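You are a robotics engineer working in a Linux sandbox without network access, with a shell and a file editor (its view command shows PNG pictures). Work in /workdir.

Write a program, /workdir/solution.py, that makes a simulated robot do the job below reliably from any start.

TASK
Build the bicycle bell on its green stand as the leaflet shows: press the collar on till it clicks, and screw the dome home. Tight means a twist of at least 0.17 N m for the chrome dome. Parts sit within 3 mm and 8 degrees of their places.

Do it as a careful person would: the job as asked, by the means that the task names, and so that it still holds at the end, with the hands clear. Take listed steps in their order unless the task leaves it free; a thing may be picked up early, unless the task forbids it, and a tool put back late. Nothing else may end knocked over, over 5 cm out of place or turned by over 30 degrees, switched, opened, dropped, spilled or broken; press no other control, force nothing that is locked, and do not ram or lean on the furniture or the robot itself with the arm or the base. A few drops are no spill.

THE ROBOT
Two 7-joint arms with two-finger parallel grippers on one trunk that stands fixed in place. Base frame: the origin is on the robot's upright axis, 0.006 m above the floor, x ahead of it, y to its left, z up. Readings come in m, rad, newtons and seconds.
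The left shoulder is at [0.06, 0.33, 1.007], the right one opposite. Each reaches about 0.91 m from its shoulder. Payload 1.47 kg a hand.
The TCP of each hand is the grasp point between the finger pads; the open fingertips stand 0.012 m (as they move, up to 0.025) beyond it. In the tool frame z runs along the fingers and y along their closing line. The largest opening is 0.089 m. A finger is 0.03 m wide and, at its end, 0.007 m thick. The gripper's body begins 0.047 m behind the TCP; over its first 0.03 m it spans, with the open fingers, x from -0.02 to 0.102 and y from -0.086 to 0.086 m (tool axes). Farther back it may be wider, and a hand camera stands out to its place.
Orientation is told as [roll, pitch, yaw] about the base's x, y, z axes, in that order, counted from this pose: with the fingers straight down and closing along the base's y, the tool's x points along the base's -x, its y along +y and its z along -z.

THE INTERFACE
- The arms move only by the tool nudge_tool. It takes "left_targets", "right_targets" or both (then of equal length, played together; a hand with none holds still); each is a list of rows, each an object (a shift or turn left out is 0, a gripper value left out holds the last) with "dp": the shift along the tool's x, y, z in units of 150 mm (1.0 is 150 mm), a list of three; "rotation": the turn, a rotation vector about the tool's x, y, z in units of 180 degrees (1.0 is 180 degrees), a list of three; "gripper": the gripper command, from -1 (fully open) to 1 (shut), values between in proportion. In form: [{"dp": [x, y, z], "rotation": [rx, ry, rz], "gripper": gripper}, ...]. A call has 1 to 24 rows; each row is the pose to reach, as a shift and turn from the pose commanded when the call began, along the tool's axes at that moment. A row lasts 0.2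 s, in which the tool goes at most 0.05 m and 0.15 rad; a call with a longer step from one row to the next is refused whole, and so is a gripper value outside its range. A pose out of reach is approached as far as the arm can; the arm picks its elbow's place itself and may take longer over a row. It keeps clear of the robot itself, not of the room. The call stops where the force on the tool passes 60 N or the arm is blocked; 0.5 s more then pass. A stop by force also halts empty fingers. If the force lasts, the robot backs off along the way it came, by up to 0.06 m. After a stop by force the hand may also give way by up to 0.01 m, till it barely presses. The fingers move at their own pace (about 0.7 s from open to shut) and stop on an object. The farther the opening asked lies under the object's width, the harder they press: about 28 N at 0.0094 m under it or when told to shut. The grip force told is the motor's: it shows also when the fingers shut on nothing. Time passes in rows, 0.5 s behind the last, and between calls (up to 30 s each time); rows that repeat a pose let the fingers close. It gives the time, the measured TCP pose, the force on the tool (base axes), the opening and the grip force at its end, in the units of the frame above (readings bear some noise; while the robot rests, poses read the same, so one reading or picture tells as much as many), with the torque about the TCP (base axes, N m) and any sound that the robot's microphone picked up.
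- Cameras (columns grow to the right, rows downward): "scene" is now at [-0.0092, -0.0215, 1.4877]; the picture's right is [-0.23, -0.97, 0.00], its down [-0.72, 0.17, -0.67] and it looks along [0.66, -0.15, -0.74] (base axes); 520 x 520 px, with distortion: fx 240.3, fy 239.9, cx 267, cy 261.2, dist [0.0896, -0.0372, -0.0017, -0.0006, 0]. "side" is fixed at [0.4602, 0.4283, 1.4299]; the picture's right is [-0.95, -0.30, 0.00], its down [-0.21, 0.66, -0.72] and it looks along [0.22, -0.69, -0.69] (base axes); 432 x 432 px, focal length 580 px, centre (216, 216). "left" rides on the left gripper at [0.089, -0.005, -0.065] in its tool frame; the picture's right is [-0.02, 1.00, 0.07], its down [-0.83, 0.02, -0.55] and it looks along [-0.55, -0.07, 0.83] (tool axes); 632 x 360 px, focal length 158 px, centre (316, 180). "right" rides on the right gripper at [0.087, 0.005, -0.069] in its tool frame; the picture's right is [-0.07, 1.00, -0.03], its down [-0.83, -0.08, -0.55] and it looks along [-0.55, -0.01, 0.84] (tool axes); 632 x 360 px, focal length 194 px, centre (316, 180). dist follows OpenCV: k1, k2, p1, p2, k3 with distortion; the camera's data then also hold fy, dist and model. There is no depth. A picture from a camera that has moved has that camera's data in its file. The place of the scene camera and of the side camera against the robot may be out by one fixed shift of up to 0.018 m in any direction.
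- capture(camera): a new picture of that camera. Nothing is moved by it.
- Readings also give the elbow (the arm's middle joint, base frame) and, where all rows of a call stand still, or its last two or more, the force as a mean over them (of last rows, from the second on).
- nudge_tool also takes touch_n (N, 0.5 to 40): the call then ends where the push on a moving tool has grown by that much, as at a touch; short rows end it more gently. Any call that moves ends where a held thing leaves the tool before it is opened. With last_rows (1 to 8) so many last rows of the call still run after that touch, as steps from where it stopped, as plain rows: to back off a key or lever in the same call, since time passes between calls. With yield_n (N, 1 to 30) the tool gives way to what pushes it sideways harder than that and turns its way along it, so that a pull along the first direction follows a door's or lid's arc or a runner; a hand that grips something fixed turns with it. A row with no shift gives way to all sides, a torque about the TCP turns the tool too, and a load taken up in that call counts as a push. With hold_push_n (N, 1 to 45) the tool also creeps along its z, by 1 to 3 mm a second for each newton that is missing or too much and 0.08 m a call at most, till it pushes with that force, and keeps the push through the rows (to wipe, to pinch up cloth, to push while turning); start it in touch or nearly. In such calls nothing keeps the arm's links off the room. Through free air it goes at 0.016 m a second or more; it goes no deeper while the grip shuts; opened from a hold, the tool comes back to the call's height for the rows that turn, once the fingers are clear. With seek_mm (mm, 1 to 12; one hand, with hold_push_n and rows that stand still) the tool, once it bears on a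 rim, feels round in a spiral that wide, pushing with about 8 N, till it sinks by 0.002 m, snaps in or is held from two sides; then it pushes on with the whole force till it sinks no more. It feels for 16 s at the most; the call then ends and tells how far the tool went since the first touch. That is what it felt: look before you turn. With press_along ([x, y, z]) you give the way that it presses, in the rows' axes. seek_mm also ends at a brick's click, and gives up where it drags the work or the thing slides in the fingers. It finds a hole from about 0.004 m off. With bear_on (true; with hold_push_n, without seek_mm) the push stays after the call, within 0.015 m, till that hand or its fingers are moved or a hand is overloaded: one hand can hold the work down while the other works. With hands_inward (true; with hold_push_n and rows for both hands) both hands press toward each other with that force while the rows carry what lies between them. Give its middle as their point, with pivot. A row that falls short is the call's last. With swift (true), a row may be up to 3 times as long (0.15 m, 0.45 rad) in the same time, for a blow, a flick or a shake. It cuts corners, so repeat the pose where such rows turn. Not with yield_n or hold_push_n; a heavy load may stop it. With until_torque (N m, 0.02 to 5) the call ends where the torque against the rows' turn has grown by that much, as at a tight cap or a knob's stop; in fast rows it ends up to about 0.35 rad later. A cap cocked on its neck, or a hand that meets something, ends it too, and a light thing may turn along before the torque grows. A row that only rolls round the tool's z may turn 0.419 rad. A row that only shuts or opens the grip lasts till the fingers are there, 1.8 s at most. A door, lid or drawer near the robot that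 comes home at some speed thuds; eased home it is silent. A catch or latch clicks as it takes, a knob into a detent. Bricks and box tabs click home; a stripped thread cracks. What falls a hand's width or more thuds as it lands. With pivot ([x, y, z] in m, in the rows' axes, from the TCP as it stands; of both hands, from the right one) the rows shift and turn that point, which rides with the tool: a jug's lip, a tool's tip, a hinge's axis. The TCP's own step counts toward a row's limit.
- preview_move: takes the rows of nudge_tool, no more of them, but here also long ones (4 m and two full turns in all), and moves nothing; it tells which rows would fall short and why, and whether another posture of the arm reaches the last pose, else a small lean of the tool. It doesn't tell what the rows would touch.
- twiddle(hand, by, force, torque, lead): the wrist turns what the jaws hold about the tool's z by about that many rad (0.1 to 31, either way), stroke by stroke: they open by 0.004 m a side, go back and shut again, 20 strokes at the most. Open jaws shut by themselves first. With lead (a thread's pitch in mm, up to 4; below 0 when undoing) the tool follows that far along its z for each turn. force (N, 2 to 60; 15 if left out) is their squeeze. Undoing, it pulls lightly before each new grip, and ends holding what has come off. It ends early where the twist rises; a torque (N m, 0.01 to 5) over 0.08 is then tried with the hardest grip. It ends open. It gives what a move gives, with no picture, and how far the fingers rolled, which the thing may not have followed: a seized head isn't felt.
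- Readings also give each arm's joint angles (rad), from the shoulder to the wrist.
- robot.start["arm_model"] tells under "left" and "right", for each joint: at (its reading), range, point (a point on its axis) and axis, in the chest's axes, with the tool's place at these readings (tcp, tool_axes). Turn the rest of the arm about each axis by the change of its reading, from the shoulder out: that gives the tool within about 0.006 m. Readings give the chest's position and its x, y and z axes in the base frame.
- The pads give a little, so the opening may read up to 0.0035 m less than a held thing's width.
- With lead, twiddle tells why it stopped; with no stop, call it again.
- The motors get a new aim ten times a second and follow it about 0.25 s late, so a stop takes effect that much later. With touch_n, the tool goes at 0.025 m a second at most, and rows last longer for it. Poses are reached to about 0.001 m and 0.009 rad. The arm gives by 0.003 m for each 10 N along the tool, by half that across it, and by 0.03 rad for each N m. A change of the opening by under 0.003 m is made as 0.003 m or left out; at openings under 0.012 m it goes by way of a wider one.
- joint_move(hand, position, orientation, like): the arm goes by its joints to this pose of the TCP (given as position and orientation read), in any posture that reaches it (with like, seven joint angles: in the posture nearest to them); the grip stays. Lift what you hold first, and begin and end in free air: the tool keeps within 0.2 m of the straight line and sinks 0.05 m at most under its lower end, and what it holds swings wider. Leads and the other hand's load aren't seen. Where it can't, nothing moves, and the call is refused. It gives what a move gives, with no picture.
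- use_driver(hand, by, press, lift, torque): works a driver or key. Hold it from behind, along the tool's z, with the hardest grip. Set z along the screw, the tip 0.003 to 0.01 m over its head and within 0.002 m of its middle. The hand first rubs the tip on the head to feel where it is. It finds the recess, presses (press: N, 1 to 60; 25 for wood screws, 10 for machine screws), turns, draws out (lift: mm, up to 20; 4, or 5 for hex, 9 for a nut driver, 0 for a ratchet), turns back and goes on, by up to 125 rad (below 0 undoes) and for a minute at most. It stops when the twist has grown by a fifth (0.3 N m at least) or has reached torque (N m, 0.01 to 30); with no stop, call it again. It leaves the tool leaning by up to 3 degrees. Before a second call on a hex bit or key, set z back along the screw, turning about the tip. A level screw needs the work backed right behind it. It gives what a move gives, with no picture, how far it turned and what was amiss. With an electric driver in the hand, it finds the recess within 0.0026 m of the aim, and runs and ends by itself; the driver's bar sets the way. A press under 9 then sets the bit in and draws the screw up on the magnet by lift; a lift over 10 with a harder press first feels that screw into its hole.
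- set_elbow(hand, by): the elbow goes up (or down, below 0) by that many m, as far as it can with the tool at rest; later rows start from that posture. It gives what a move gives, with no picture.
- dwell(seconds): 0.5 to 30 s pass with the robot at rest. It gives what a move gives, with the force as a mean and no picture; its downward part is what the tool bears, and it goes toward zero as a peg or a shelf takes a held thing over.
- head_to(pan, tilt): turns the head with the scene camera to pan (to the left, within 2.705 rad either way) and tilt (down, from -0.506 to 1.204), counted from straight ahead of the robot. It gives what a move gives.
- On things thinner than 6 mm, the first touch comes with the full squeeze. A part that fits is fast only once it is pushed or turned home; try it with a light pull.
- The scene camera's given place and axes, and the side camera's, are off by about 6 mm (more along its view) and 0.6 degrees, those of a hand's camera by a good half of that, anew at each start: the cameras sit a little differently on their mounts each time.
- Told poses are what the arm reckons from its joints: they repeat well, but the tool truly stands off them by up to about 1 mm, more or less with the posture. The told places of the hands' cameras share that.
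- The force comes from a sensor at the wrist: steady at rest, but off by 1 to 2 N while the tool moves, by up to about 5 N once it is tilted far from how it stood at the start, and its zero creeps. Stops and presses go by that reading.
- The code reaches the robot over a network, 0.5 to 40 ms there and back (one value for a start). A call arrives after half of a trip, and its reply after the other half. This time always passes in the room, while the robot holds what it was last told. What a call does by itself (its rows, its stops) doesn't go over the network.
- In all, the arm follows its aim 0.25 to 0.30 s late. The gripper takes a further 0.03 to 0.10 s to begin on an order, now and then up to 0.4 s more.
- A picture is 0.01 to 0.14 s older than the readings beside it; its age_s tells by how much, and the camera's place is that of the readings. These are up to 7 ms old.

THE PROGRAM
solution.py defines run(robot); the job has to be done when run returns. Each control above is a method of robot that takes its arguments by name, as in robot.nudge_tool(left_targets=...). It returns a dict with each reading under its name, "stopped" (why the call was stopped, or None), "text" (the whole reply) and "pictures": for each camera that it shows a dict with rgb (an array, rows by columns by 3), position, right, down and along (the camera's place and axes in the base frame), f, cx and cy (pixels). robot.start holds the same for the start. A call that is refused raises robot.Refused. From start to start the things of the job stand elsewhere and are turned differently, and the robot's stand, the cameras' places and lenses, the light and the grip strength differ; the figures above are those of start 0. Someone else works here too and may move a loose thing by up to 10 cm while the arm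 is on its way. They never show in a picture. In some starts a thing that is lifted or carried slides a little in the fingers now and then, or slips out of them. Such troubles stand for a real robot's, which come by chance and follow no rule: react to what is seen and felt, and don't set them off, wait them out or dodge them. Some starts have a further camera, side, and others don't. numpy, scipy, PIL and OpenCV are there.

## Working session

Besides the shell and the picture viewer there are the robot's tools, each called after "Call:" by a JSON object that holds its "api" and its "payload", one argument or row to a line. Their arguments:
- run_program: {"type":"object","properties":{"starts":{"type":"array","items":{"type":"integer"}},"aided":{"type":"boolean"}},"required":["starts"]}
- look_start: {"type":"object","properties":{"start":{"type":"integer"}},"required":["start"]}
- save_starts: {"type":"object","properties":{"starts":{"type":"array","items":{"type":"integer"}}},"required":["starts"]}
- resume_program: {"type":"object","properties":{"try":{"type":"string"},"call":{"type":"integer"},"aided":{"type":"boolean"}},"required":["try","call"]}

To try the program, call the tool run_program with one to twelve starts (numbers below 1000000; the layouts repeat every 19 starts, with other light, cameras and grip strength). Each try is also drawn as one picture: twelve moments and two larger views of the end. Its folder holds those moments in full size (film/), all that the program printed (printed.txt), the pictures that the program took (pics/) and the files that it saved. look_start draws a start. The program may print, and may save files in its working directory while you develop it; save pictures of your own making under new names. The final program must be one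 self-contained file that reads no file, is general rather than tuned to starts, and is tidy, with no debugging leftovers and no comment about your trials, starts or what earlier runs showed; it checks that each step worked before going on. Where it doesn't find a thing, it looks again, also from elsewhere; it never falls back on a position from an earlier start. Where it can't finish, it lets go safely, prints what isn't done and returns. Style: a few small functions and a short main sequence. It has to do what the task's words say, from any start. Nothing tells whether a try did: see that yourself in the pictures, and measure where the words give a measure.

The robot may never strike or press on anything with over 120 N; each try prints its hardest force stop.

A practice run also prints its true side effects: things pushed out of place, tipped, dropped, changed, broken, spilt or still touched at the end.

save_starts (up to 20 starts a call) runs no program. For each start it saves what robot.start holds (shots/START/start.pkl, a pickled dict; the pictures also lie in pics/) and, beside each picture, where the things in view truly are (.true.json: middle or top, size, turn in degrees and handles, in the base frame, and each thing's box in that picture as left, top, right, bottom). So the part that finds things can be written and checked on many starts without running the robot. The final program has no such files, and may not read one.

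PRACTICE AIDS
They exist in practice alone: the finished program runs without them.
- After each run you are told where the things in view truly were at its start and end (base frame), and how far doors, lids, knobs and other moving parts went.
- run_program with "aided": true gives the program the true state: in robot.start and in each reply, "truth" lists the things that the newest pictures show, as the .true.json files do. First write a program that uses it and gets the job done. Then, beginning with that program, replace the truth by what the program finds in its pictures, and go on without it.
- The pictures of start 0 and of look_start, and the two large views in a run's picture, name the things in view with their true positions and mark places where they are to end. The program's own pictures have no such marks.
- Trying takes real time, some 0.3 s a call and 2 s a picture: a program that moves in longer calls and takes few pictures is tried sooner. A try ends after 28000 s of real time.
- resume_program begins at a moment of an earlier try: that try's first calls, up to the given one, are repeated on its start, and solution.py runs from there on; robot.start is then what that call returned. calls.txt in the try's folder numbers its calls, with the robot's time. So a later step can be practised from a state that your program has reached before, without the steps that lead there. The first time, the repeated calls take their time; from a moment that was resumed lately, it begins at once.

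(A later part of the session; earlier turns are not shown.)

```bash
cd /workdir && cat src/h_build.py
```

```text
# ---------------------------------------------------------------- handling the parts

TIGHT, HOME, SHORT_STROKE = 0.2, 0.3, 24 * DEG


def grasp(bench, part, plan):
    """Closes the jaws on the part, after a last look from just over it."""
    hand = plan.hand
    bench.set_jaws(hand, plan.opening)
    bench.move(hand, above(plan.pick, 30))
    views, screens = [hand.look()], bench.things(part)[1:]
    pose = fit_pose(views, part.shape, part.pose, [2, 2, 0.01, 0.001, 0.001, 3], screens=screens)
    gone = match(views, part, pose, screens) < 0.15 or norm(at(pose) - at(part.pose)) > 2 + 0.05 * plan.width
    say(' hover', match(views, part, pose, screens), in_sight(views, part, pose, screens), at(pose) - at(part.pose))  #dev
    if gone and in_sight(views, part, pose, screens):
        raise Trouble(f"the {part.name} is no longer where it was")
    part.failed_picks.append(plan.pick)
    if hand.lower(plan.pick, (16, 10, 6, 3, 0)) > 2:
        say(' stopped', at(hand.pose) - at(plan.pick), hand.force, hand.free_force, hand.wrist(plan.pick), hand.reply[hand.side + "_joint angles"])  #dev
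        raise Trouble(f"the fingers did not get down to the {part.name}")
    hand.close_on(plan.width)


def lift(part, plan):
    """Lifts the part, and feels on the way that nothing heavy comes along."""
    hand = plan.hand
    hand.load, hand.width, hand.grip = part, plan.width, inv(hand.pose) @ plan.pick @ plan.grip
    hand.grip[1, 3] = plan.grip[1, 3]
    part.pose = hand.pose @ hand.grip
    part.failed_picks.pop()
    start = hand.pose
    for height in (3, 7):
        if not hand.feel(above(start, height), 9) or hand.force[2] < hand.free_force[2] - 1.8:
            say(' caught', hand.force, hand.free_force)  #dev
            hand.play(hand.line(hand.pose, start, 1) + [start] * 2)
            hand.unload().failed_picks.append(plan.pick)
            raise Trouble(f"the {part.name} is caught")
        say(' lifted', hand.opening, hand.force - hand.free_force)  #dev
    hand.glide(above(start, 30), step=6)


def let_go(hand, spare=RELEASE):
    if hand.load:
        hand.unload()
    hand.set_jaws(hand.opening + spare)
    hand.glide(above(hand.pose, 25), step=6)


def set_down(bench, hand, put):
    bench.move(hand, above(put, 15))
    hand.lower(put, (6, 2, -0.5))
    say(' set down', at(hand.pose - put)[2], hand.force)  #dev
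    let_go(hand, RELEASE + 3)


def put_away(bench, hand):
    """Sets a held part down on a free place of the board, the way up that it lay; with no way there, right below."""
    with contextlib.suppress(Trouble):
        track_stand(bench, bench.inspect(apply(bench.pose, RIM * UP), 170, 2))
    if not hand.load:
        return
    pick = hand.load.pose @ inv(hand.grip)
    tilt = np.arctan2(pick[2, 0], -pick[2, 2])
    puts = resting_puts(bench, hand, hand.load, hand.grip, hand.width, tilt, *resting_places(bench, hand.load))
    for put in itertools.chain(itertools.islice(puts, 3), [pick]):
        if bench.route(hand, above(put, 15)):
            set_down(bench, hand, put)
            return
    hand.feel(shift(z=at(bench.pose)[2] - at(hand.pose)[2]) @ hand.pose)
    let_go(hand)


def turn_over(bench, giver):
    """Passes the dome, held by its open side, to the other hand, which sets it down upright."""
    dome, taker, back = giver.load, bench.other(giver), shift(z=-70)
    give, take = choose_meeting(bench, giver, back)
    bench.move(giver, give)
    take = giver.pose @ inv(give) @ take
    taker.set_jaws(giver.width + 14)
    bench.travel(taker, take @ back)
    if not all(taker.feel(take @ shift(z=-short), 6) for short in (30, 10, 0)):
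        raise Trouble("the second hand did not get at the dome")
    taker.close_on(giver.width)
    taker.load, taker.width, taker.grip = dome, giver.width, inv(taker.pose) @ giver.pose @ giver.grip
    giver.load, dome.pose = None, dome.pose @ dome.flip
    giver.set_jaws(OPEN)
    giver.glide(give @ back, step=10)
    put_away(bench, taker)


def push_clear(bench, part):
    """Pushes a part that no grip gets at to a place with more room."""
    hand, start, end = choose_push(bench, part)
    say('push', part.name, hand.side, at(inv(bench.pose) @ end) - at(inv(bench.pose) @ start), lean(start @ DOWN) / DEG)  #dev
    bench.set_jaws(hand, 0)
    bench.move(hand, start @ shift(z=-60))
    hand.glide(start @ shift(z=-20))
    if all(hand.feel(start @ shift(z=-back)) for back in (12, 6, 3, 0)):
        hand.feel(end)
        part.pose, part.failed_picks = shift(*at(hand.pose) - at(start) - 3 * unit(at(end) - at(start))) @ part.pose, []
    hand.glide(hand.pose @ shift(z=-60), step=6)


def check_grip(hand, view):
    """Sees how the part sits between the pads, where it may have slid."""
    def rated(slide, weight):
        def place(change):
            return [view.tool @ about(fingertip(hand.opening) * UP, nudge(slide + change)) @ hand.grip]

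        spread = [0.5, 0.3, 0.5, 0.5, 2, 0.5] if weight == 1 else [1, 0.5, 1.5, 0.5, 6, 0.5]
        pose = place(fit([(view, hand.load.shape, ())], place, spread, (4, 3, 2, 2)))[0]
        return weight * view.agreement(hand.load.shape, pose), pose

    found = [rated(np.zeros(6), 1)] + [rated(np.array([d / 2, 0, d, 0, 0, 0]), 0.75) for d in (-4, -2, 0, 2, 4)]
    say(' in hand', np.array([one[0] for one in found]), at(inv(view.tool) @ max(found, key=lambda one: one[0])[1]) - at(hand.grip))  #dev
    hand.grip = inv(view.tool) @ max(found, key=lambda one: one[0])[1]
    say('  held', check(hand.load, hand.pose @ hand.grip))  #dev


def insert(bench, hand, put):
    """Lines the held part up with its pin and slides it down; feels for the pin if it does not go."""
    part = hand.load
    bench.move(hand, bench.clear_over(hand, above(put, part.entry + 8)))
    hand.play(hand.line(hand.pose, above(put, part.entry + 5), 4), touch_n=4)
    view = hand.look()
    if track_stand(bench, [view]) > 3:
        raise Trouble("the stand has been moved")
    check_grip(hand, view)
    goal = shift(*at(bench.seat(part)) - at(put @ hand.grip)) @ put
    stages = (part.entry + 3, part.entry + 1, *np.arange(part.entry - 3, part.slack + 1, -5), part.slack - 1)
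    hand.lower(goal, stages)
    if part.name == "dome":
        say(' touched', at(hand.pose) - at(goal), hand.force)  #dev
        hand.play([shift(*offset) @ hand.pose for offset in circle(0.8, 0, sides=12)] + [hand.pose] * 3,
                  hold_push_n=4, press_along=hand.down())
    if at(hand.pose)[2] - at(goal)[2] > PROUD:
        say(' blocked', at(hand.pose) - at(goal), hand.force)  #dev
        hand.play([hand.pose] * 3, hold_push_n=6, seek_mm=4, press_along=hand.down())
    say(' lowered', at(hand.pose) - at(goal), hand.force)  #dev
    if at(hand.pose)[2] - at(goal)[2] > PROUD:
        raise Trouble(f"the {part.name} does not go down its pin")
    let_go(hand)


def swivel(hand, put):
    """Turns a part that is held on its pin."""
    hand.play(hand.line(hand.pose, put, 1) + [put] * 2, touch_n=6)
    let_go(hand)


# ---------------------------------------------------------------- the collar and the dome

def tool_at_seat(bench, part):
    """The hand that best gets at the part on its seat, the width it holds and its pose there."""
    for _, hand, width, _, put in fitting_grips(bench, part):
        return hand, width, put
    raise Trouble(f"no hand gets at the {part.name}")


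def press_collar(bench, collar):
    """Settles the fingertips on the collar, on both sides of the post, and clicks it home with one firm push."""
    (hand, _, goal), opening = tool_at_seat(bench, collar), 5.2 * bench.size + 2.6
    goal[:3, 3] = apply(bench.seat(collar), (0, 0, COLLAR * bench.size)) - fingertip(opening) * goal[:3, 2]
    bench.set_jaws(hand, opening)
    bench.move(hand, above(goal, 20))
    height = hand.lower(goal, (14, 10, 7, 4, -2))
    say(' touch', height, hand.opening, lean(goal @ DOWN) / DEG)  #dev
    for force in (5, 10, 45):
        hand.press(force, yield_n=2)
        if "snap" in hand.reply.get("heard", ""):
            collar.loose, collar.captive = False, True
            break
    say(' pressed', force, collar.loose, at(hand.pose) - at(goal), hand.opening, hand.force)  #dev
    hand.press(1, yield_n=1.5)
    let_go(hand, 8)
    review(bench, collar, [hand])
    if collar.loose and height < 1:
        collar.pose = collar.pose @ collar.flip
        raise Trouble("the collar went down without a click, as it does when it is upside down")


def centred(hand, pose, middle):
    """The pose shifted to the middle (tool frame) of the fixed thing in the jaws, as far as they feel it."""
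    across = unit(hand.pose[:3, 1] * (1, 1, 0))
    return shift(*across * (across @ (apply(hand.relief() @ hand.pose, middle) - apply(pose, middle)))) @ pose


def turns_freely(hand, start, middle, angle):
    """Turns the held dome on by this angle, unless the twist rises."""
    return hand.play([about(apply(start, middle), turn(z=-step)) @ start for step in np.linspace(0, angle, 14)[1:]],
                     until_torque=0.06)


def run_down(hand, dome, start, width, middle):
    """Turns the dome stroke by stroke until it bears. The hand keeps to its middle, or the stand would walk."""
    hand.tare()
    for _ in range(24):
        hand.close_on(width)
        start = centred(hand, start, middle)
        if turns_freely(hand, shift(z=-1.2) @ start, middle, STROKE):
            dome.turned += STROKE
        elif not turns_freely(hand, hand.pose, middle, 10 * DEG):
            say(" stroke end", hand.force - hand.free_force, hand.torque[2] * 1000, heading(hand.pose @ inv(start)) / DEG)  #dev
            return
        say(" stroke", at(hand.pose) - at(start), hand.force - hand.free_force, hand.torque[2] * 1000, heading(hand.pose @ inv(start)) / DEG, at(start)[:2])  #dev
        start = centred(hand, start, middle)
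        hand.set_jaws(width + 8)
        hand.glide(above(start, 1.5))
        hand.feel(start)
    raise Trouble("the dome does not draw down")


def bearing_poses(bench, hand, turner):
    """The poses at which shut fingers bear on the stand's foot, those farthest from the turning hand first."""
    sweep = [(hand_shape(round(turner.opening)), about(at(bench.pose), turn(z=-angle)) @ turner.pose)
             for angle in np.linspace(0, SHORT_STROKE, 3)]
    outward, choices = np.arctan2(*(at(bench.pose) - hand.shoulder)[1::-1]), []
    slants = box(range(-45, 46, 15), range(56, 75, 6), (100, 120, 240, 260)) * DEG
    for x, (swing, tilt, roll) in itertools.product((-32, 0, 32), slants):
        tool = turn(z=outward + swing) @ turn(y=-tilt) @ turn(z=roll) @ DOWN
        corner = min(apply(tool, box((-15, 15), (-7, 7), (fingertip(0),))), key=lambda point: point[2])
        pose = shift(*apply(bench.pose, bench.size * np.array([x, -26, FOOT])) - corner) @ tool
        if (hand.reaches(pose, 10) and gap(hand_shape(0), pose, bench.things()[:2]) > 10
                and gap(hand_shape(0), shift(z=4) @ pose, bench.things()[2:]) > 2):
            choices.append((-gap(hand_shape(0), pose, sweep, 60), pose))
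    say(' bearing', [round(-choice[0]) for choice in by_cost(choices)[:4]])  #dev
    return [pose for _, pose in by_cost(choices)]


@contextlib.contextmanager
def holding_stand(bench, hand, turner):
    """Has the free hand hold the stand down, which would else turn with the dome."""
    hand.set_jaws(0)
    for pose in bearing_poses(bench, hand, turner)[:12]:
        over = shift(z=4) @ pose
        route = bench.route(hand, over @ shift(z=-90))
        if route and hand.can_follow(*route, over, pose):
            break
    else:
        raise Trouble("no hand gets at the stand's foot")
    hand.glide(*route, over @ shift(z=-30))
    hand.tare()
    try:
        if not hand.feel(over, 6) or hand.feel(shift(z=-6) @ pose):
            raise Trouble("the fingers did not come to bear on the stand's foot")
        hand.bear_down(22)
        say(' bears', DEV['truth'].get('bell base', [{}])[0].get('yaw'), at(hand.pose) - at(pose), hand.force, hand.opening, turn_of(inv(pose) @ hand.pose) / DEG)  #dev
        yield
    finally:
        hand.press(1)
        say(' eased', at(hand.pose) - at(pose), hand.force, hand.opening, turn_of(inv(pose) @ hand.pose) / DEG)  #dev
        hand.glide(shift(z=5) @ hand.pose)
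        say(' up', at(hand.pose) - at(pose), hand.force)  #dev
        hand.glide(route[-1], step=10)
        hand.glide(*route[::-1], hand.home)


def tighten(hand, width, axis):
    """Twists the dome on by ever smaller steps; tells whether it has come to its stop, or gone on tight for long."""
    start, tight_turn = hand.pose, 0
    for _ in range(3):
        slack, twist, turned, done = hand.twist(axis), 0, 0, False
        hand.close_on(width)
        while not done and turned < SHORT_STROKE:
            step = np.interp(twist, (0, HOME), (1, 0.4)) * DEG
            hand.play([about(axis, turn(z=-step * share)) @ hand.pose for share in (0.5, 1, 1)])
            twist, turned = hand.twist(axis) - slack, turned + step
            tight_turn += step * (twist > TIGHT)
            done = twist > HOME or tight_turn > 18 * DEG
            say(' twist', twist * 1000, hand.force, heading(hand.pose @ inv(start)) / DEG, np.array(hand.reply[('left', 'right')[hand.side == 'left'] + '_force']), 1000 * np.array(hand.reply[('left', 'right')[hand.side == 'left'] + '_position']))  #dev
        hand.set_jaws(width + 8)
        if done:
            return True
        hand.glide(start)
    return False


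def straddle(bench, dome):
    """Brings open jaws down about the dome on the bell. Gives the hand, the width to hold and the pose aimed at."""
    hand, width, start = tool_at_seat(bench, dome)
    bench.set_jaws(hand, width + 10)
    bench.move(hand, above(start, 25))
    if hand.lower(start, (12, 4, 0)) > 2:
        raise Trouble("the fingers did not get down to the dome")
    return hand, width, start


def screw_dome(bench, dome):
    hand, width, start = straddle(bench, dome)
    run_down(hand, dome, start, width, apply(inv(start) @ bench.seat(dome), dome.shape.middle))
    let_go(hand, 8)
    if dome.turned < 2 * np.pi:
        raise Trouble("the dome bears too soon")
    dome.captive = True
    review(bench, dome, [hand])


def tighten_dome(bench, dome):
    hand, width, _ = straddle(bench, dome)
    with holding_stand(bench, bench.other(hand), hand):
        dome.loose = not tighten(hand, width, at(bench.pose))
    let_go(hand, 0)
    review(bench, dome, [hand])


# ---------------------------------------------------------------- the job

def carry_out(bench, part, plan):
    grasp(bench, part, plan)
    if plan.fits and bench.on_pin(part, 2):
        swivel(plan.hand, plan.put)
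        return
    lift(part, plan)
    if plan.fits:
        insert(bench, plan.hand, plan.put)
    elif part.name == "dome" and lean(part.pose) > np.pi / 2:
        turn_over(bench, plan.hand)
    else:
        set_down(bench, plan.hand, plan.put)


def make_room(bench, part):
    """Frees a part that no grip gets at. If it is in the bell, the last part comes off again, unless that is fast."""
    mounted = [other for other in bench.parts if bench.on_pin(other)]
    if not (mounted and bench.astray(part)) or mounted[-1].captive:
        push_clear(bench, part)
        return
    mounted[-1].fitted = False
    bench.ground = Ground(bench)
    if not (plan := choose_plan(bench, mounted[-1])):
        raise Trouble(f"the {mounted[-1].name} cannot be taken off")
    carry_out(bench, mounted[-1], plan)


def put_on(bench, part):
    """Brings the part onto its pin, or to where it lies better for the next go."""
    locate(bench, part)
    if bench.on_pin(part) if part.loose else bench.seated(part):
        return
    if not (plan := choose_plan(bench, part)):
        make_room(bench, part)
        return
    carry_out(bench, part, plan)
    if plan.fits:
        review(bench, part, [plan.hand])


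def fit_part(bench, part):
    """One go at a part: it either ends fitted or is a step nearer to that."""
    if part.captive:
        review(bench, part)
    else:
        put_on(bench, part)
        if part.loose and bench.on_pin(part):
            {"collar": press_collar, "dome": screw_dome}[part.name](bench, part)
    if part.loose and part.captive and bench.on_pin(part):
        tighten_dome(bench, part)
    if part.lost:
        raise Trouble(f"the {part.name} is not on its pin")
    part.fitted = bench.seated(part) and not part.loose


def next_part(bench):
    """The part whose turn it is, unless another one has fallen into the bell."""
    return min((part for part in bench.parts if not part.fitted), key=lambda part: not bench.astray(part), default=None)


def unfold_arms(bench):
    for hand in bench.hands:
        hand.unfold()


def clear_hands(bench):
    """Lets go safely, backs off and takes both hands home."""
    for hand in bench.hands:
        hand.rest()
        if not hand.load and hand.opening > 1 and hand.reply[hand.side + "_gripper_force"] > 5:
            hand.set_jaws(hand.opening + RELEASE)
        if bench.room(hand, hand.pose) < CLEAR:
            hand.play(hand.line(hand.pose, above(hand.pose, 30), 4), touch_n=10)
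        if hand.load:
            put_away(bench, hand)
    for hand in bench.hands:
        if not attempt(Bench.travel, bench, hand, hand.home) and at(hand.pose)[2] < at(hand.home)[2] - 100:
            hand.glide(hand.raised(hand.pose, at(hand.home)[2] - 80))
        hand.unfold()


def attempt(step, bench, *arguments):
    """Runs a step, and tells whether it went without trouble."""
    try:
        step(bench, *arguments)
    except (Trouble, bench.robot.Refused) as trouble:
        print("Trouble:", trouble)
        return False
    return True


def build(bench):
    while (part := next_part(bench)) and part.goes < 16:
        part.goes += 1
        if not attempt(fit_part, bench, part) or any(hand.wound_up() for hand in bench.hands):
            any(attempt(clear_hands, bench) for _ in range(3))


def run(robot):
    bench = Bench(robot)
    attempt(unfold_arms, bench)
    if any(attempt(measure_kit, bench) for _ in range(3)):
        build(bench)
    any(attempt(clear_hands, bench) for _ in range(3))
    missing = [part.name for part in bench.parts if not part.fitted]
    print("Not done: " + ", ".join(missing) if missing else "The bell is built.")
```

Call:
{"api": "run_program", "payload": {
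  "starts": [128,129,130,131,132,133,134,135,136,137,138,140]
}}

```text
start 128: the program ran to its end; ended at 1372 s after 678 calls; force stops 0; side effects: none; picture: runs/068_start128/film.png
truly, at the start (base frame, m): thumb lever middle [0.687, 0.083, 0.756], turned -114.0 degrees; cog middle [0.593, -0.043, 0.755], turned -177.0 degrees; spinner middle [0.659, 0.019, 0.756], turned 46.0 degrees; chrome dome middle [0.562, -0.39, 0.751], turned 16.0 degrees; black lock nut middle [0.571, 0.169, 0.752], turned -94.0 degrees; lock washer middle [0.564, 0.225, 0.753], turned -94.0 degrees; hub cone middle [0.632, 0.165, 0.754], turned -94.0 degrees; bell base middle [0.629, -0.137, 0.792], turned -94.0 degrees; snap ring middle [0.627, 0.241, 0.753], turned -94.0 degrees; bicycle bell board middle [0.625, -0.137, 0.745], turned -94.0 degrees
truly, at the end (base frame, m): thumb lever middle [0.607, -0.127, 0.822], turned -91.0 degrees; cog middle [0.629, -0.153, 0.816], turned 177.0 degrees; spinner middle [0.63, -0.139, 0.822], turned 87.0 degrees; chrome dome middle [0.63, -0.138, 0.831], turned 163.0 degrees; lock washer middle [0.564, 0.225, 0.753], turned -94.0 degrees; black lock nut middle [0.571, 0.169, 0.752], turned -94.0 degrees; hub cone middle [0.632, 0.165, 0.754], turned -94.0 degrees; snap ring middle [0.627, 0.241, 0.753], turned -94.0 degrees; hub sprocket middle [0.615, 0.334, 0.753], turned -94.0 degrees; driver middle [0.705, 0.17, 0.755], turned -94.0 degrees; ball cage middle [0.714, 0.253, 0.754], turned -94.0 degrees; ball ring middle [0.716, 0.34, 0.75], turned -94.0 degrees; axle stand middle [0.691, 0.444, 0.807], turned -94.0 degrees; hub gear board middle [0.661, 0.442, 0.745], turned -94.0 degrees
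The bell is built.

start 129: the program ran to its end; ended at 18 s after 11 calls; force stops 6, the hardest at 99 N; side effects: none; picture: runs/068_start129/film.png
truly, at the start (base frame, m): thumb lever middle [0.61, -0.115, 0.758], turned 144.0 degrees; lever spring middle [0.748, -0.07, 0.757], turned -94.0 degrees; cog middle [0.669, -0.064, 0.757], turned 84.0 degrees; spinner middle [0.693, -0.303, 0.757], turned 100.0 degrees; striker ring middle [0.65, -0.242, 0.757], turned 100.0 degrees; striker ring middle [0.647, -0.295, 0.757], turned -84.0 degrees; collar middle [0.729, -0.248, 0.757], turned -94.0 degrees; chrome dome middle [0.723, -0.374, 0.758], turned -88.0 degrees; black lock nut middle [0.651, 0.157, 0.754], turned -94.0 degrees; lock washer middle [0.646, 0.213, 0.755], turned -94.0 degrees; hub cone middle [0.711, 0.153, 0.755], turned -94.0 degrees; bell base middle [0.703, -0.156, 0.793], turned -94.0 degrees; snap ring middle [0.707, 0.227, 0.755], turned -94.0 degrees; bicycle bell board middle [0.699, -0.156, 0.746], turned -94.0 degrees; driver middle [0.783, 0.157, 0.756], turned -94.0 degrees
truly, at the end (base frame, m): thumb lever middle [0.61, -0.115, 0.758], turned 144.0 degrees; lever spring middle [0.748, -0.07, 0.757], turned -94.0 degrees; cog middle [0.669, -0.064, 0.757], turned 84.0 degrees; spinner middle [0.693, -0.303, 0.757], turned 100.0 degrees; striker ring middle [0.65, -0.242, 0.757], turned 100.0 degrees; striker ring middle [0.647, -0.295, 0.757], turned -84.0 degrees; collar middle [0.729, -0.248, 0.757], turned -94.0 degrees; chrome dome middle [0.723, -0.374, 0.758], turned -88.0 degrees; black lock nut middle [0.651, 0.157, 0.754], turned -94.0 degrees; lock washer middle [0.646, 0.213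, 0.755], turned -94.0 degrees; hub cone middle [0.711, 0.153, 0.755], turned -94.0 degrees; bell base middle [0.703, -0.156, 0.793], turned -94.0 degrees; snap ring middle [0.707, 0.227, 0.755], turned -94.0 degrees; driver middle [0.783, 0.157, 0.756], turned -94.0 degrees; bicycle bell board middle [0.699, -0.156, 0.746], turned -94.0 degrees; ball cage middle [0.792, 0.237, 0.756], turned -94.0 degrees
Trouble: the right hand did not get through (stopped in row 3 (right hand): the force on the tool passed its limit at 99 N (the readings are from after the stop); the commanded pose is now the measured one)
Trouble: the right hand did not get through (stopped in row 4 (right hand): the force on the tool passed its limit at 93 N (the readings are from after the stop); the commanded pose is now the measured one)
Trouble: the right hand did not get through (stopped in row 4 (right hand): the force on the tool passed its limit at 97 N (the readings are from after the stop); the commanded pose is now the measured one)
Trouble: the right hand did not get through (stopped in row 3 (right hand): the force on the tool passed its limit at 87 N (the readings are from after the stop); the commanded pose is now the measured one)
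Not done: lever, spring, cog, spinner, ring, ring, collar, dome

start 130: the program ran to its end; ended at 1491 s after 750 calls; force stops 0; side effects: none; picture: runs/068_start130/film.png
truly, at the start (base frame, m): thumb lever middle [0.605, -0.086, 0.748], turned -55.0 degrees; lever spring middle [0.741, -0.024, 0.758], turned -90.0 degrees; cog middle [0.665, -0.024, 0.758], turned 90.0 degrees; spinner middle [0.729, 0.108, 0.758], turned 110.0 degrees; striker ring middle [0.659, -0.197, 0.757], turned -81.0 degrees; striker ring middle [0.659, -0.247, 0.757], turned 99.0 degrees; collar middle [0.735, -0.197, 0.757], turned -90.0 degrees; chrome dome middle [0.655, -0.33, 0.759], turned 1.0 degrees; black lock nut middle [0.629, 0.197, 0.756], turned -90.0 degrees; lock washer middle [0.619, 0.252, 0.757], turned -90.0 degrees; hub cone middle [0.689, 0.197, 0.757], turned -90.0 degrees; snap ring middle [0.679, 0.271, 0.756], turned -90.0 degrees; driver middle [0.76, 0.206, 0.758], turned -90.0 degrees; hub sprocket middle [0.662, 0.361, 0.756], turned -90.0 degrees; bell base middle [0.704, -0.11, 0.792], turned -90.0 degrees
truly, at the end (base frame, m): thumb lever middle [0.682, -0.103, 0.821], turned -91.0 degrees; lever spring middle [0.686, -0.11, 0.816], turned -110.0 degrees; cog middle [0.704, -0.126, 0.815], turned 85.0 degrees; spinner middle [0.704, -0.112, 0.821], turned 89.0 degrees; striker ring middle [0.703, -0.129, 0.826], turned -84.0 degrees; striker ring middle [0.704, -0.096, 0.826], turned 92.0 degrees; collar middle [0.704, -0.113, 0.829], turned -94.0 degrees; chrome dome middle [0.704, -0.113, 0.829], turned -6.0 degrees; lock washer middle [0.619, 0.252, 0.757], turned -90.0 degrees; black lock nut middle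 [0.629, 0.197, 0.756], turned -90.0 degrees; hub cone middle [0.689, 0.197, 0.757], turned -90.0 degrees; snap ring middle [0.679, 0.271, 0.756], turned -90.0 degrees; hub sprocket middle [0.662, 0.361, 0.756], turned -90.0 degrees; driver middle [0.76, 0.206, 0.758], turned -90.0 degrees; ball cage middle [0.763, 0.288, 0.757], turned -90.0 degrees; ball ring middle [0.761, 0.373, 0.753], turned -90.0 degrees
The bell is built.

start 131: the program ran to its end; ended at 1567 s after 782 calls; force stops 0; side effects: none; picture: runs/068_start131/film.png
truly, at the start (base frame, m): thumb lever middle [0.551, -0.139, 0.755], turned 172.0 degrees; lever spring middle [0.676, -0.001, 0.754], turned 122.0 degrees; cog middle [0.605, -0.002, 0.754], turned -99.0 degrees; spinner middle [0.64, 0.151, 0.739], turned 162.0 degrees; striker ring middle [0.604, -0.164, 0.754], turned -96.0 degrees; striker ring middle [0.605, -0.211, 0.754], turned -86.0 degrees; chrome dome middle [0.659, -0.315, 0.75], turned -142.0 degrees; black lock nut middle [0.566, 0.214, 0.754], turned -89.0 degrees; lock washer middle [0.555, 0.27, 0.755], turned -89.0 degrees; bell base middle [0.643, -0.082, 0.787], turned -89.0 degrees
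truly, at the end (base frame, m): thumb lever middle [0.622, -0.074, 0.813], turned -91.0 degrees; lever spring middle [0.626, -0.081, 0.809], turned 117.0 degrees; cog middle [0.643, -0.096, 0.808], turned -106.0 degrees; spinner middle [0.643, -0.084, 0.813], turned -91.0 degrees; striker ring middle [0.643, -0.068, 0.819], turned -96.0 degrees; striker ring middle [0.642, -0.099, 0.819], turned -88.0 degrees; chrome dome middle [0.643, -0.083, 0.821], turned 97.0 degrees; lock washer middle [0.555, 0.27, 0.755], turned -89.0 degrees; black lock nut middle [0.566, 0.214, 0.754], turned -89.0 degrees; hub cone middle [0.627, 0.215, 0.755], turned -89.0 degrees; snap ring middle [0.616, 0.291, 0.755], turned -89.0 degrees; hub sprocket middle [0.596, 0.382, 0.754], turned -89.0 degrees; driver middle [0.699, 0.227, 0.756], turned -89.0 degrees; ball cage middle [0.701, 0.309, 0.748], turned -89.0 degrees; ball ring middle [0.696, 0.396, 0.752], turned -89.0 degrees; axle stand middle [0.663, 0.498, 0.809], turned -89.0 degrees
The bell is built.

start 132: the program ran to its end; ended at 1551 s after 790 calls; force stops 0; side effects: none; picture: runs/068_start132/film.png
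truly, at the start (base frame, m): thumb lever middle [0.642, 0.073, 0.77], turned -108.0 degrees; cog middle [0.641, -0.042, 0.77], turned 92.0 degrees; spinner middle [0.564, 0.091, 0.758], turned -119.0 degrees; striker ring middle [0.622, -0.205, 0.77], turned 78.0 degrees; striker ring middle [0.618, -0.253, 0.77], turned -92.0 degrees; collar middle [0.696, -0.226, 0.764], turned -86.0 degrees; chrome dome middle [0.675, -0.393, 0.759], turned 3.0 degrees; black lock nut middle [0.605, 0.184, 0.768], turned -91.0 degrees; lock washer middle [0.596, 0.238, 0.769], turned -91.0 degrees; hub cone middle [0.663, 0.183, 0.77], turned -91.0 degrees; snap ring middle [0.655, 0.255, 0.769], turned -91.0 degrees; hub sprocket middle [0.64, 0.343, 0.769], turned -91.0 degrees; driver middle [0.733, 0.191, 0.771], turned -91.0 degrees; ball cage middle [0.737, 0.27, 0.77], turned -91.0 degrees; bell base middle [0.671, -0.127, 0.803], turned -95.0 degrees; bicycle bell board middle [0.667, -0.127, 0.76], turned -95.0 degrees
truly, at the end (base frame, m): thumb lever middle [0.647, -0.119, 0.83], turned -97.0 degrees; lever spring middle [0.65, -0.126, 0.826], turned 40.0 degrees; cog middle [0.665, -0.144, 0.825], turned 83.0 degrees; spinner middle [0.667, -0.131, 0.83], turned 83.0 degrees; striker ring middle [0.669, -0.116, 0.835], turned 74.0 degrees; striker ring middle [0.665, -0.148, 0.835], turned -105.0 degrees; collar middle [0.667, -0.131, 0.837], turned -104.0 degrees; chrome dome middle [0.667, -0.131, 0.838], turned -87.0 degrees; lock washer middle [0.596, 0.238, 0.769], turned -91.0 degrees; black lock nut middle [0.605, 0.184, 0.768], turned -91.0 degrees; hub cone middle [0.663, 0.183, 0.77], turned -91.0 degrees; snap ring middle [0.655, 0.255, 0.769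], turned -91.0 degrees; hub sprocket middle [0.64, 0.343, 0.769], turned -91.0 degrees; driver middle [0.733, 0.191, 0.771], turned -91.0 degrees; ball cage middle [0.737, 0.27, 0.77], turned -91.0 degrees; ball ring middle [0.736, 0.353, 0.766], turned -91.0 degrees
Trouble: the spinner is no longer where it was
The bell is built.

start 133: the program ran to its end; ended at 1367 s after 667 calls; force stops 0; side effects: none; picture: runs/068_start133/film.png
truly, at the start (base frame, m): thumb lever middle [0.591, -0.018, 0.758], turned 111.0 degrees; lever spring middle [0.734, -0.034, 0.758], turned -95.0 degrees; cog middle [0.654, -0.027, 0.758], turned 144.0 degrees; spinner middle [0.64, 0.067, 0.758], turned -164.0 degrees; striker ring middle [0.632, -0.208, 0.758], turned -77.0 degrees; striker ring middle [0.627, -0.261, 0.758], turned 83.0 degrees; chrome dome middle [0.56, -0.324, 0.755], turned -153.0 degrees; hub cone middle [0.7, 0.19, 0.756], turned -95.0 degrees; snap ring middle [0.697, 0.264, 0.755], turned -95.0 degrees; bell base middle [0.687, -0.121, 0.795], turned -95.0 degrees; driver middle [0.771, 0.193, 0.757], turned -95.0 degrees; hub sprocket middle [0.688, 0.354, 0.755], turned -95.0 degrees; bicycle bell board middle [0.683, -0.121, 0.747], turned -95.0 degrees
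truly, at the end (base frame, m): thumb lever middle [0.666, -0.11, 0.825], turned -96.0 degrees; lever spring middle [0.67, -0.119, 0.82], turned -173.0 degrees; cog middle [0.687, -0.136, 0.819], turned 142.0 degrees; spinner middle [0.689, -0.122, 0.824], turned -95.0 degrees; striker ring middle [0.687, -0.139, 0.83], turned -77.0 degrees; striker ring middle [0.69, -0.104, 0.83], turned 84.0 degrees; chrome dome middle [0.688, -0.122, 0.833], turned -8.0 degrees; black lock nut middle [0.641, 0.195, 0.754], turned -95.0 degrees; lock washer middle [0.637, 0.25, 0.755], turned -95.0 degrees; hub cone middle [0.7, 0.19, 0.756], turned -95.0 degrees; snap ring middle [0.697, 0.264, 0.755], turned -95.0 degrees; hub sprocket middle [0.688, 0.354, 0.755], turned -95.0 degrees; driver middle [0.771, 0.193, 0.757], turned -95.0 degrees; ball cage middle [0.781, 0.272, 0.748], turned -95.0 degrees; ball ring middle [0.786, 0.356, 0.752], turned -95.0 degrees; axle stand middle [0.765, 0.458, 0.807], turned -95.0 degrees
The bell is built.

start 134: the program ran to its end; ended at 2440 s after 1129 calls; force stops 0; side effects: bell lever on the floor; pressed on panel door leaf with the arm or base; picture: runs/068_start134/film.png
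truly, at the start (base frame, m): thumb lever middle [0.603, 0.05, 0.755], turned -30.0 degrees; cog middle [0.664, 0.061, 0.764], turned 42.0 degrees; spinner middle [0.579, -0.052, 0.752], turned -103.0 degrees; chrome dome middle [0.674, -0.277, 0.753], turned 90.0 degrees
truly, at the end (base frame, m): thumb lever middle [0.388, 0.128, 0.008], turned -2.0 degrees; cog middle [0.664, 0.061, 0.764], turned 42.0 degrees; spinner middle [0.579, -0.052, 0.752], turned -103.0 degrees; chrome dome middle [0.674, -0.277, 0.753], turned 90.0 degrees; black lock nut middle [0.643, 0.298, 0.762], turned -93.0 degrees; lock washer middle [0.637, 0.351, 0.763], turned -93.0 degrees; hub cone middle [0.701, 0.294, 0.763], turned -93.0 degrees; snap ring middle [0.696, 0.366, 0.763], turned -93.0 degrees; hub sprocket middle [0.684, 0.453, 0.762], turned -93.0 degrees; driver middle [0.77, 0.3, 0.764], turned -93.0 degrees; ball cage middle [0.777, 0.377, 0.756], turned -93.0 degrees; ball ring middle [0.779, 0.459, 0.76], turned -93.0 degrees; axle stand middle [0.755, 0.557, 0.813], turned -93.0 degrees; hub gear board middle [0.727, 0.555, 0.755], turned -93.0 degrees; bell base middle [0.697, -0.024, 0.798], turned -93.0 degrees
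Trouble: the lever slipped out of the fingers
Trouble: the right hand did not get through (stopped in row 3 (right hand): the arm was blocked (forearm on something outside); the commanded pose is now the measured one)
Trouble: the right hand did not get through (stopped in row 12 (right hand): the arm was blocked (forearm on something outside); the commanded pose is now the measured one)
Trouble: the lever is not to be seen
Trouble: the right hand did not get through (stopped in row 7 (right hand): the arm was blocked (forearm on something outside); the commanded pose is now the measured one)
Trouble: the right hand did not get through (stopped in row 12 (right hand): the arm was blocked (forearm on something outside); the commanded pose is now the measured one)
Trouble: the right hand did not get through (stopped in row 2 (right hand): the arm was blocked; the commanded pose is now the measured one)
Trouble: the right hand did not get through (stopped in row 10 (right hand): the arm was blocked; the commanded pose is now the measured one)
Trouble: the right hand did not get through (out of reach)
Trouble: the right hand did not get through (stopped in row 2 (right hand): the arm was blocked (forearm on something outside); the commanded pose is now the measured one)
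Trouble: the right hand did not get through (stopped in row 22 (right hand): the arm was blocked (forearm on something outside); the commanded pose is now the measured one)
Trouble: the right hand did not get through (stopped in row 15 (right hand): the arm was blocked (forearm on something outside); the commanded pose is now the measured one)
Not done: lever, spring, cog, spinner, ring, ring, collar, dome

start 135: the program ran to its end; ended at 1281 s after 650 calls; force stops 0; side effects: none; picture: runs/068_start135/film.png
truly, at the start (base frame, m): thumb lever middle [0.611, 0.049, 0.759], turned -175.0 degrees; lever spring middle [0.682, -0.127, 0.77], turned 141.0 degrees; cog middle [0.613, -0.117, 0.77], turned -116.0 degrees; spinner middle [0.704, -0.037, 0.77], turned -151.0 degrees; striker ring middle [0.586, -0.273, 0.77], turned -84.0 degrees; striker ring middle [0.579, -0.319, 0.77], turned 96.0 degrees; chrome dome middle [0.687, -0.366, 0.771], turned -40.0 degrees; black lock nut middle [0.609, 0.119, 0.77], turned -96.0 degrees; hub cone middle [0.669, 0.113, 0.771], turned -96.0 degrees; snap ring middle [0.666, 0.188, 0.771], turned -96.0 degrees; bell base middle [0.637, -0.201, 0.802], turned -98.0 degrees
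truly, at the end (base frame, m): thumb lever middle [0.616, -0.191, 0.828], turned -100.0 degrees; lever spring middle [0.618, -0.198, 0.824], turned 138.0 degrees; cog middle [0.633, -0.215, 0.823], turned -133.0 degrees; spinner middle [0.635, -0.203, 0.828], turned -99.0 degrees; striker ring middle [0.637, -0.187, 0.833], turned -86.0 degrees; striker ring middle [0.632, -0.218, 0.833], turned 66.0 degrees; chrome dome middle [0.635, -0.203, 0.836], turned -14.0 degrees; lock washer middle [0.605, 0.174, 0.771], turned -96.0 degrees; black lock nut middle [0.609, 0.119, 0.77], turned -96.0 degrees; hub cone middle [0.669, 0.113, 0.771], turned -96.0 degrees; snap ring middle [0.666, 0.188, 0.771], turned -96.0 degrees; hub sprocket middle [0.658, 0.278, 0.77], turned -96.0 degrees; driver middle [0.74, 0.116, 0.772], turned -96.0 degrees; ball cage middle [0.751, 0.196, 0.764], turned -96.0 degrees; ball ring middle [0.757, 0.28, 0.768], turned -96.0 degrees; axle stand middle [0.736, 0.382, 0.823], turned -96.0 degrees
The bell is built.

start 136: the program ran to its end; ended at 1836 s after 864 calls; force stops 0; side effects: none; picture: runs/068_start136/film.png
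truly, at the start (base frame, m): thumb lever middle [0.7, 0.335, 0.759], turned -153.0 degrees; lever spring middle [0.693, 0.216, 0.759], turned -78.0 degrees; cog middle [0.619, 0.201, 0.759], turned -157.0 degrees; spinner middle [0.561, 0.155, 0.748], turned 116.0 degrees; striker ring middle [0.649, 0.032, 0.759], turned -93.0 degrees; striker ring middle [0.659, -0.017, 0.759], turned -60.0 degrees; collar middle [0.723, 0.047, 0.759], turned -78.0 degrees; chrome dome middle [0.625, -0.098, 0.757], turned -120.0 degrees; black lock nut middle [0.538, 0.416, 0.757], turned -78.0 degrees; lock washer middle [0.518, 0.467, 0.758], turned -78.0 degrees; hub cone middle [0.596, 0.428, 0.758], turned -78.0 degrees; bell base middle [0.674, 0.125, 0.794], turned -78.0 degrees
truly, at the end (base frame, m): thumb lever middle [0.649, 0.13, 0.822], turned -79.0 degrees; lever spring middle [0.654, 0.124, 0.817], turned -156.0 degrees; cog middle [0.675, 0.112, 0.816], turned -159.0 degrees; spinner middle [0.673, 0.126, 0.822], turned -79.0 degrees; striker ring middle [0.67, 0.142, 0.827], turned -168.0 degrees; striker ring middle [0.676, 0.109, 0.827], turned -91.0 degrees; collar middle [0.673, 0.126, 0.83], turned -80.0 degrees; chrome dome middle [0.673, 0.126, 0.83], turned -59.0 degrees; black lock nut middle [0.538, 0.416, 0.757], turned -78.0 degrees; lock washer middle [0.518, 0.467, 0.758], turned -78.0 degrees; hub cone middle [0.596, 0.428, 0.758], turned -78.0 degrees; snap ring middle [0.572, 0.497, 0.758], turned -78.0 degrees; hub sprocket middle [0.537, 0.58, 0.757], turned -78.0 degrees; driver middle [0.663, 0.451, 0.759], turned -78.0 degrees; ball cage middle [0.649, 0.53, 0.759], turned -78.0 degrees; ball ring middle [0.629, 0.611, 0.755],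 turned -78.0 degrees
The bell is built.

start 137: the program ran to its end; ended at 1609 s after 794 calls; force stops 0; side effects: none; picture: runs/068_start137/film.png
truly, at the start (base frame, m): thumb lever middle [0.7, 0.312, 0.759], turned 133.0 degrees; lever spring middle [0.73, 0.189, 0.759], turned 99.0 degrees; cog middle [0.651, 0.171, 0.759], turned 166.0 degrees; spinner middle [0.636, 0.074, 0.759], turned 175.0 degrees; striker ring middle [0.687, -0.009, 0.759], turned 112.0 degrees; striker ring middle [0.699, -0.061, 0.759], turned -68.0 degrees; collar middle [0.766, 0.009, 0.758], turned -77.0 degrees; chrome dome middle [0.69, -0.134, 0.76], turned 172.0 degrees; black lock nut middle [0.571, 0.385, 0.754], turned -77.0 degrees; lock washer middle [0.55, 0.434, 0.755], turned -77.0 degrees; hub cone middle [0.627, 0.398, 0.756], turned -77.0 degrees; snap ring middle [0.602, 0.465, 0.755], turned -77.0 degrees; driver middle [0.692, 0.422, 0.757], turned -77.0 degrees; hub sprocket middle [0.566, 0.546, 0.755], turned -77.0 degrees; bell base middle [0.712, 0.091, 0.796], turned -77.0 degrees; ball cage middle [0.677, 0.499, 0.749], turned -77.0 degrees
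truly, at the end (base frame, m): thumb lever middle [0.688, 0.097, 0.826], turned -78.0 degrees; lever spring middle [0.695, 0.09, 0.821], turned 84.0 degrees; cog middle [0.717, 0.077, 0.82], turned 159.0 degrees; spinner middle [0.714, 0.092, 0.825], turned 103.0 degrees; striker ring middle [0.718, 0.074, 0.832], turned 38.0 degrees; striker ring middle [0.71, 0.109, 0.832], turned -69.0 degrees; collar middle [0.714, 0.092, 0.834], turned -60.0 degrees; chrome dome middle [0.714, 0.092, 0.834], turned -46.0 degrees; black lock nut middle [0.571, 0.385, 0.754], turned -77.0 degrees; lock washer middle [0.55, 0.434, 0.755], turned -77.0 degrees; hub cone middle [0.627, 0.398, 0.756], turned -77.0 degrees; snap ring middle [0.602, 0.465, 0.755], turned -77.0 degrees; hub sprocket middle [0.566, 0.546, 0.755], turned -77.0 degrees; driver middle [0.692, 0.422, 0.757], turned -77.0 degrees; ball cage middle [0.677, 0.499, 0.749], turned -77.0 degrees; ball ring middle [0.656, 0.578, 0.752], turned -77.0 degrees
Trouble: the spinner slipped out of the fingers
The bell is built.

start 138: the program ran to its end; ended at 1543 s after 779 calls; force stops 0; side effects: none; picture: runs/068_start138/film.png
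truly, at the start (base frame, m): thumb lever middle [0.702, 0.069, 0.767], turned -14.0 degrees; lever spring middle [0.705, -0.089, 0.772], turned 179.0 degrees; cog middle [0.63, -0.074, 0.772], turned 148.0 degrees; spinner middle [0.737, 0.021, 0.773], turned 38.0 degrees; striker ring middle [0.591, -0.244, 0.772], turned -89.0 degrees; striker ring middle [0.58, -0.295, 0.772], turned 84.0 degrees; collar middle [0.666, -0.26, 0.772], turned -101.0 degrees; chrome dome middle [0.618, -0.388, 0.773], turned -42.0 degrees; black lock nut middle [0.635, 0.142, 0.771], turned -101.0 degrees; lock washer middle [0.636, 0.199, 0.772], turned -101.0 degrees; hub cone middle [0.695, 0.13, 0.772], turned -101.0 degrees; bell base middle [0.652, -0.168, 0.808], turned -101.0 degrees; bicycle bell board middle [0.648, -0.167, 0.762], turned -101.0 degrees; snap ring middle [0.7, 0.207, 0.771], turned -101.0 degrees; driver middle [0.769, 0.125, 0.773], turned -101.0 degrees; hub sprocket middle [0.701, 0.301, 0.771], turned -101.0 degrees
truly, at the end (base frame, m): thumb lever middle [0.631, -0.154, 0.837], turned -101.0 degrees; lever spring middle [0.634, -0.162, 0.832], turned -142.0 degrees; cog middle [0.649, -0.182, 0.831], turned 137.0 degrees; spinner middle [0.652, -0.168, 0.836], turned -98.0 degrees; striker ring middle [0.654, -0.151, 0.842], turned -86.0 degrees; striker ring middle [0.649, -0.185, 0.842], turned 86.0 degrees; chrome dome middle [0.652, -0.169, 0.845], turned 166.0 degrees; lock washer middle [0.636, 0.199, 0.772], turned -101.0 degrees; black lock nut middle [0.635, 0.142, 0.771], turned -101.0 degrees; hub cone middle [0.695, 0.13, 0.772], turned -101.0 degrees; snap ring middle [0.7, 0.207, 0.771], turned -101.0 degrees; hub sprocket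 middle [0.701, 0.301, 0.771], turned -101.0 degrees; driver middle [0.769, 0.125, 0.773], turned -101.0 degrees; ball cage middle [0.788, 0.207, 0.772], turned -101.0 degrees; ball ring middle [0.802, 0.293, 0.768], turned -101.0 degrees; axle stand middle [0.791, 0.4, 0.826], turned -101.0 degrees
The bell is built.

start 140: the program ran to its end; ended at 1291 s after 659 calls; force stops 0; side effects: none; picture: runs/068_start140/film.png
truly, at the start (base frame, m): thumb lever middle [0.784, -0.075, 0.764], turned -145.0 degrees; lever spring middle [0.743, -0.162, 0.758], turned -24.0 degrees; cog middle [0.683, -0.138, 0.764], turned -1.0 degrees; spinner middle [0.706, -0.099, 0.764], turned -132.0 degrees; striker ring middle [0.65, -0.294, 0.764], turned -114.0 degrees; striker ring middle [0.642, -0.341, 0.764], turned 91.0 degrees; collar middle [0.695, -0.297, 0.758], turned -35.0 degrees; chrome dome middle [0.717, -0.488, 0.753], turned -21.0 degrees; bell base middle [0.705, -0.223, 0.796], turned -100.0 degrees; bicycle bell board middle [0.701, -0.222, 0.754], turned -100.0 degrees
truly, at the end (base frame, m): thumb lever middle [0.688, -0.21, 0.822], turned -101.0 degrees; lever spring middle [0.69, -0.217, 0.818], turned -86.0 degrees; cog middle [0.704, -0.235, 0.817], turned -15.0 degrees; spinner middle [0.707, -0.222, 0.822], turned -101.0 degrees; striker ring middle [0.704, -0.238, 0.827], turned -113.0 degrees; striker ring middle [0.71, -0.207, 0.827], turned 89.0 degrees; collar middle [0.707, -0.222, 0.829], turned -28.0 degrees; chrome dome middle [0.707, -0.222, 0.83], turned 132.0 degrees; hub cone middle [0.745, 0.076, 0.764], turned -100.0 degrees; snap ring middle [0.749, 0.15, 0.764], turned -100.0 degrees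; hub sprocket middle [0.747, 0.239, 0.763], turned -100.0 degrees; driver middle [0.816, 0.073, 0.765], turned -100.0 degrees; ball cage middle [0.832, 0.151, 0.764], turned -100.0 degrees; ball ring middle [0.844, 0.233, 0.761], turned -100.0 degrees; axle stand middle [0.832, 0.335, 0.815], turned -100.0 degrees; hub gear board middle [0.803, 0.337, 0.755], turned -100.0 degrees
The bell is built.
```

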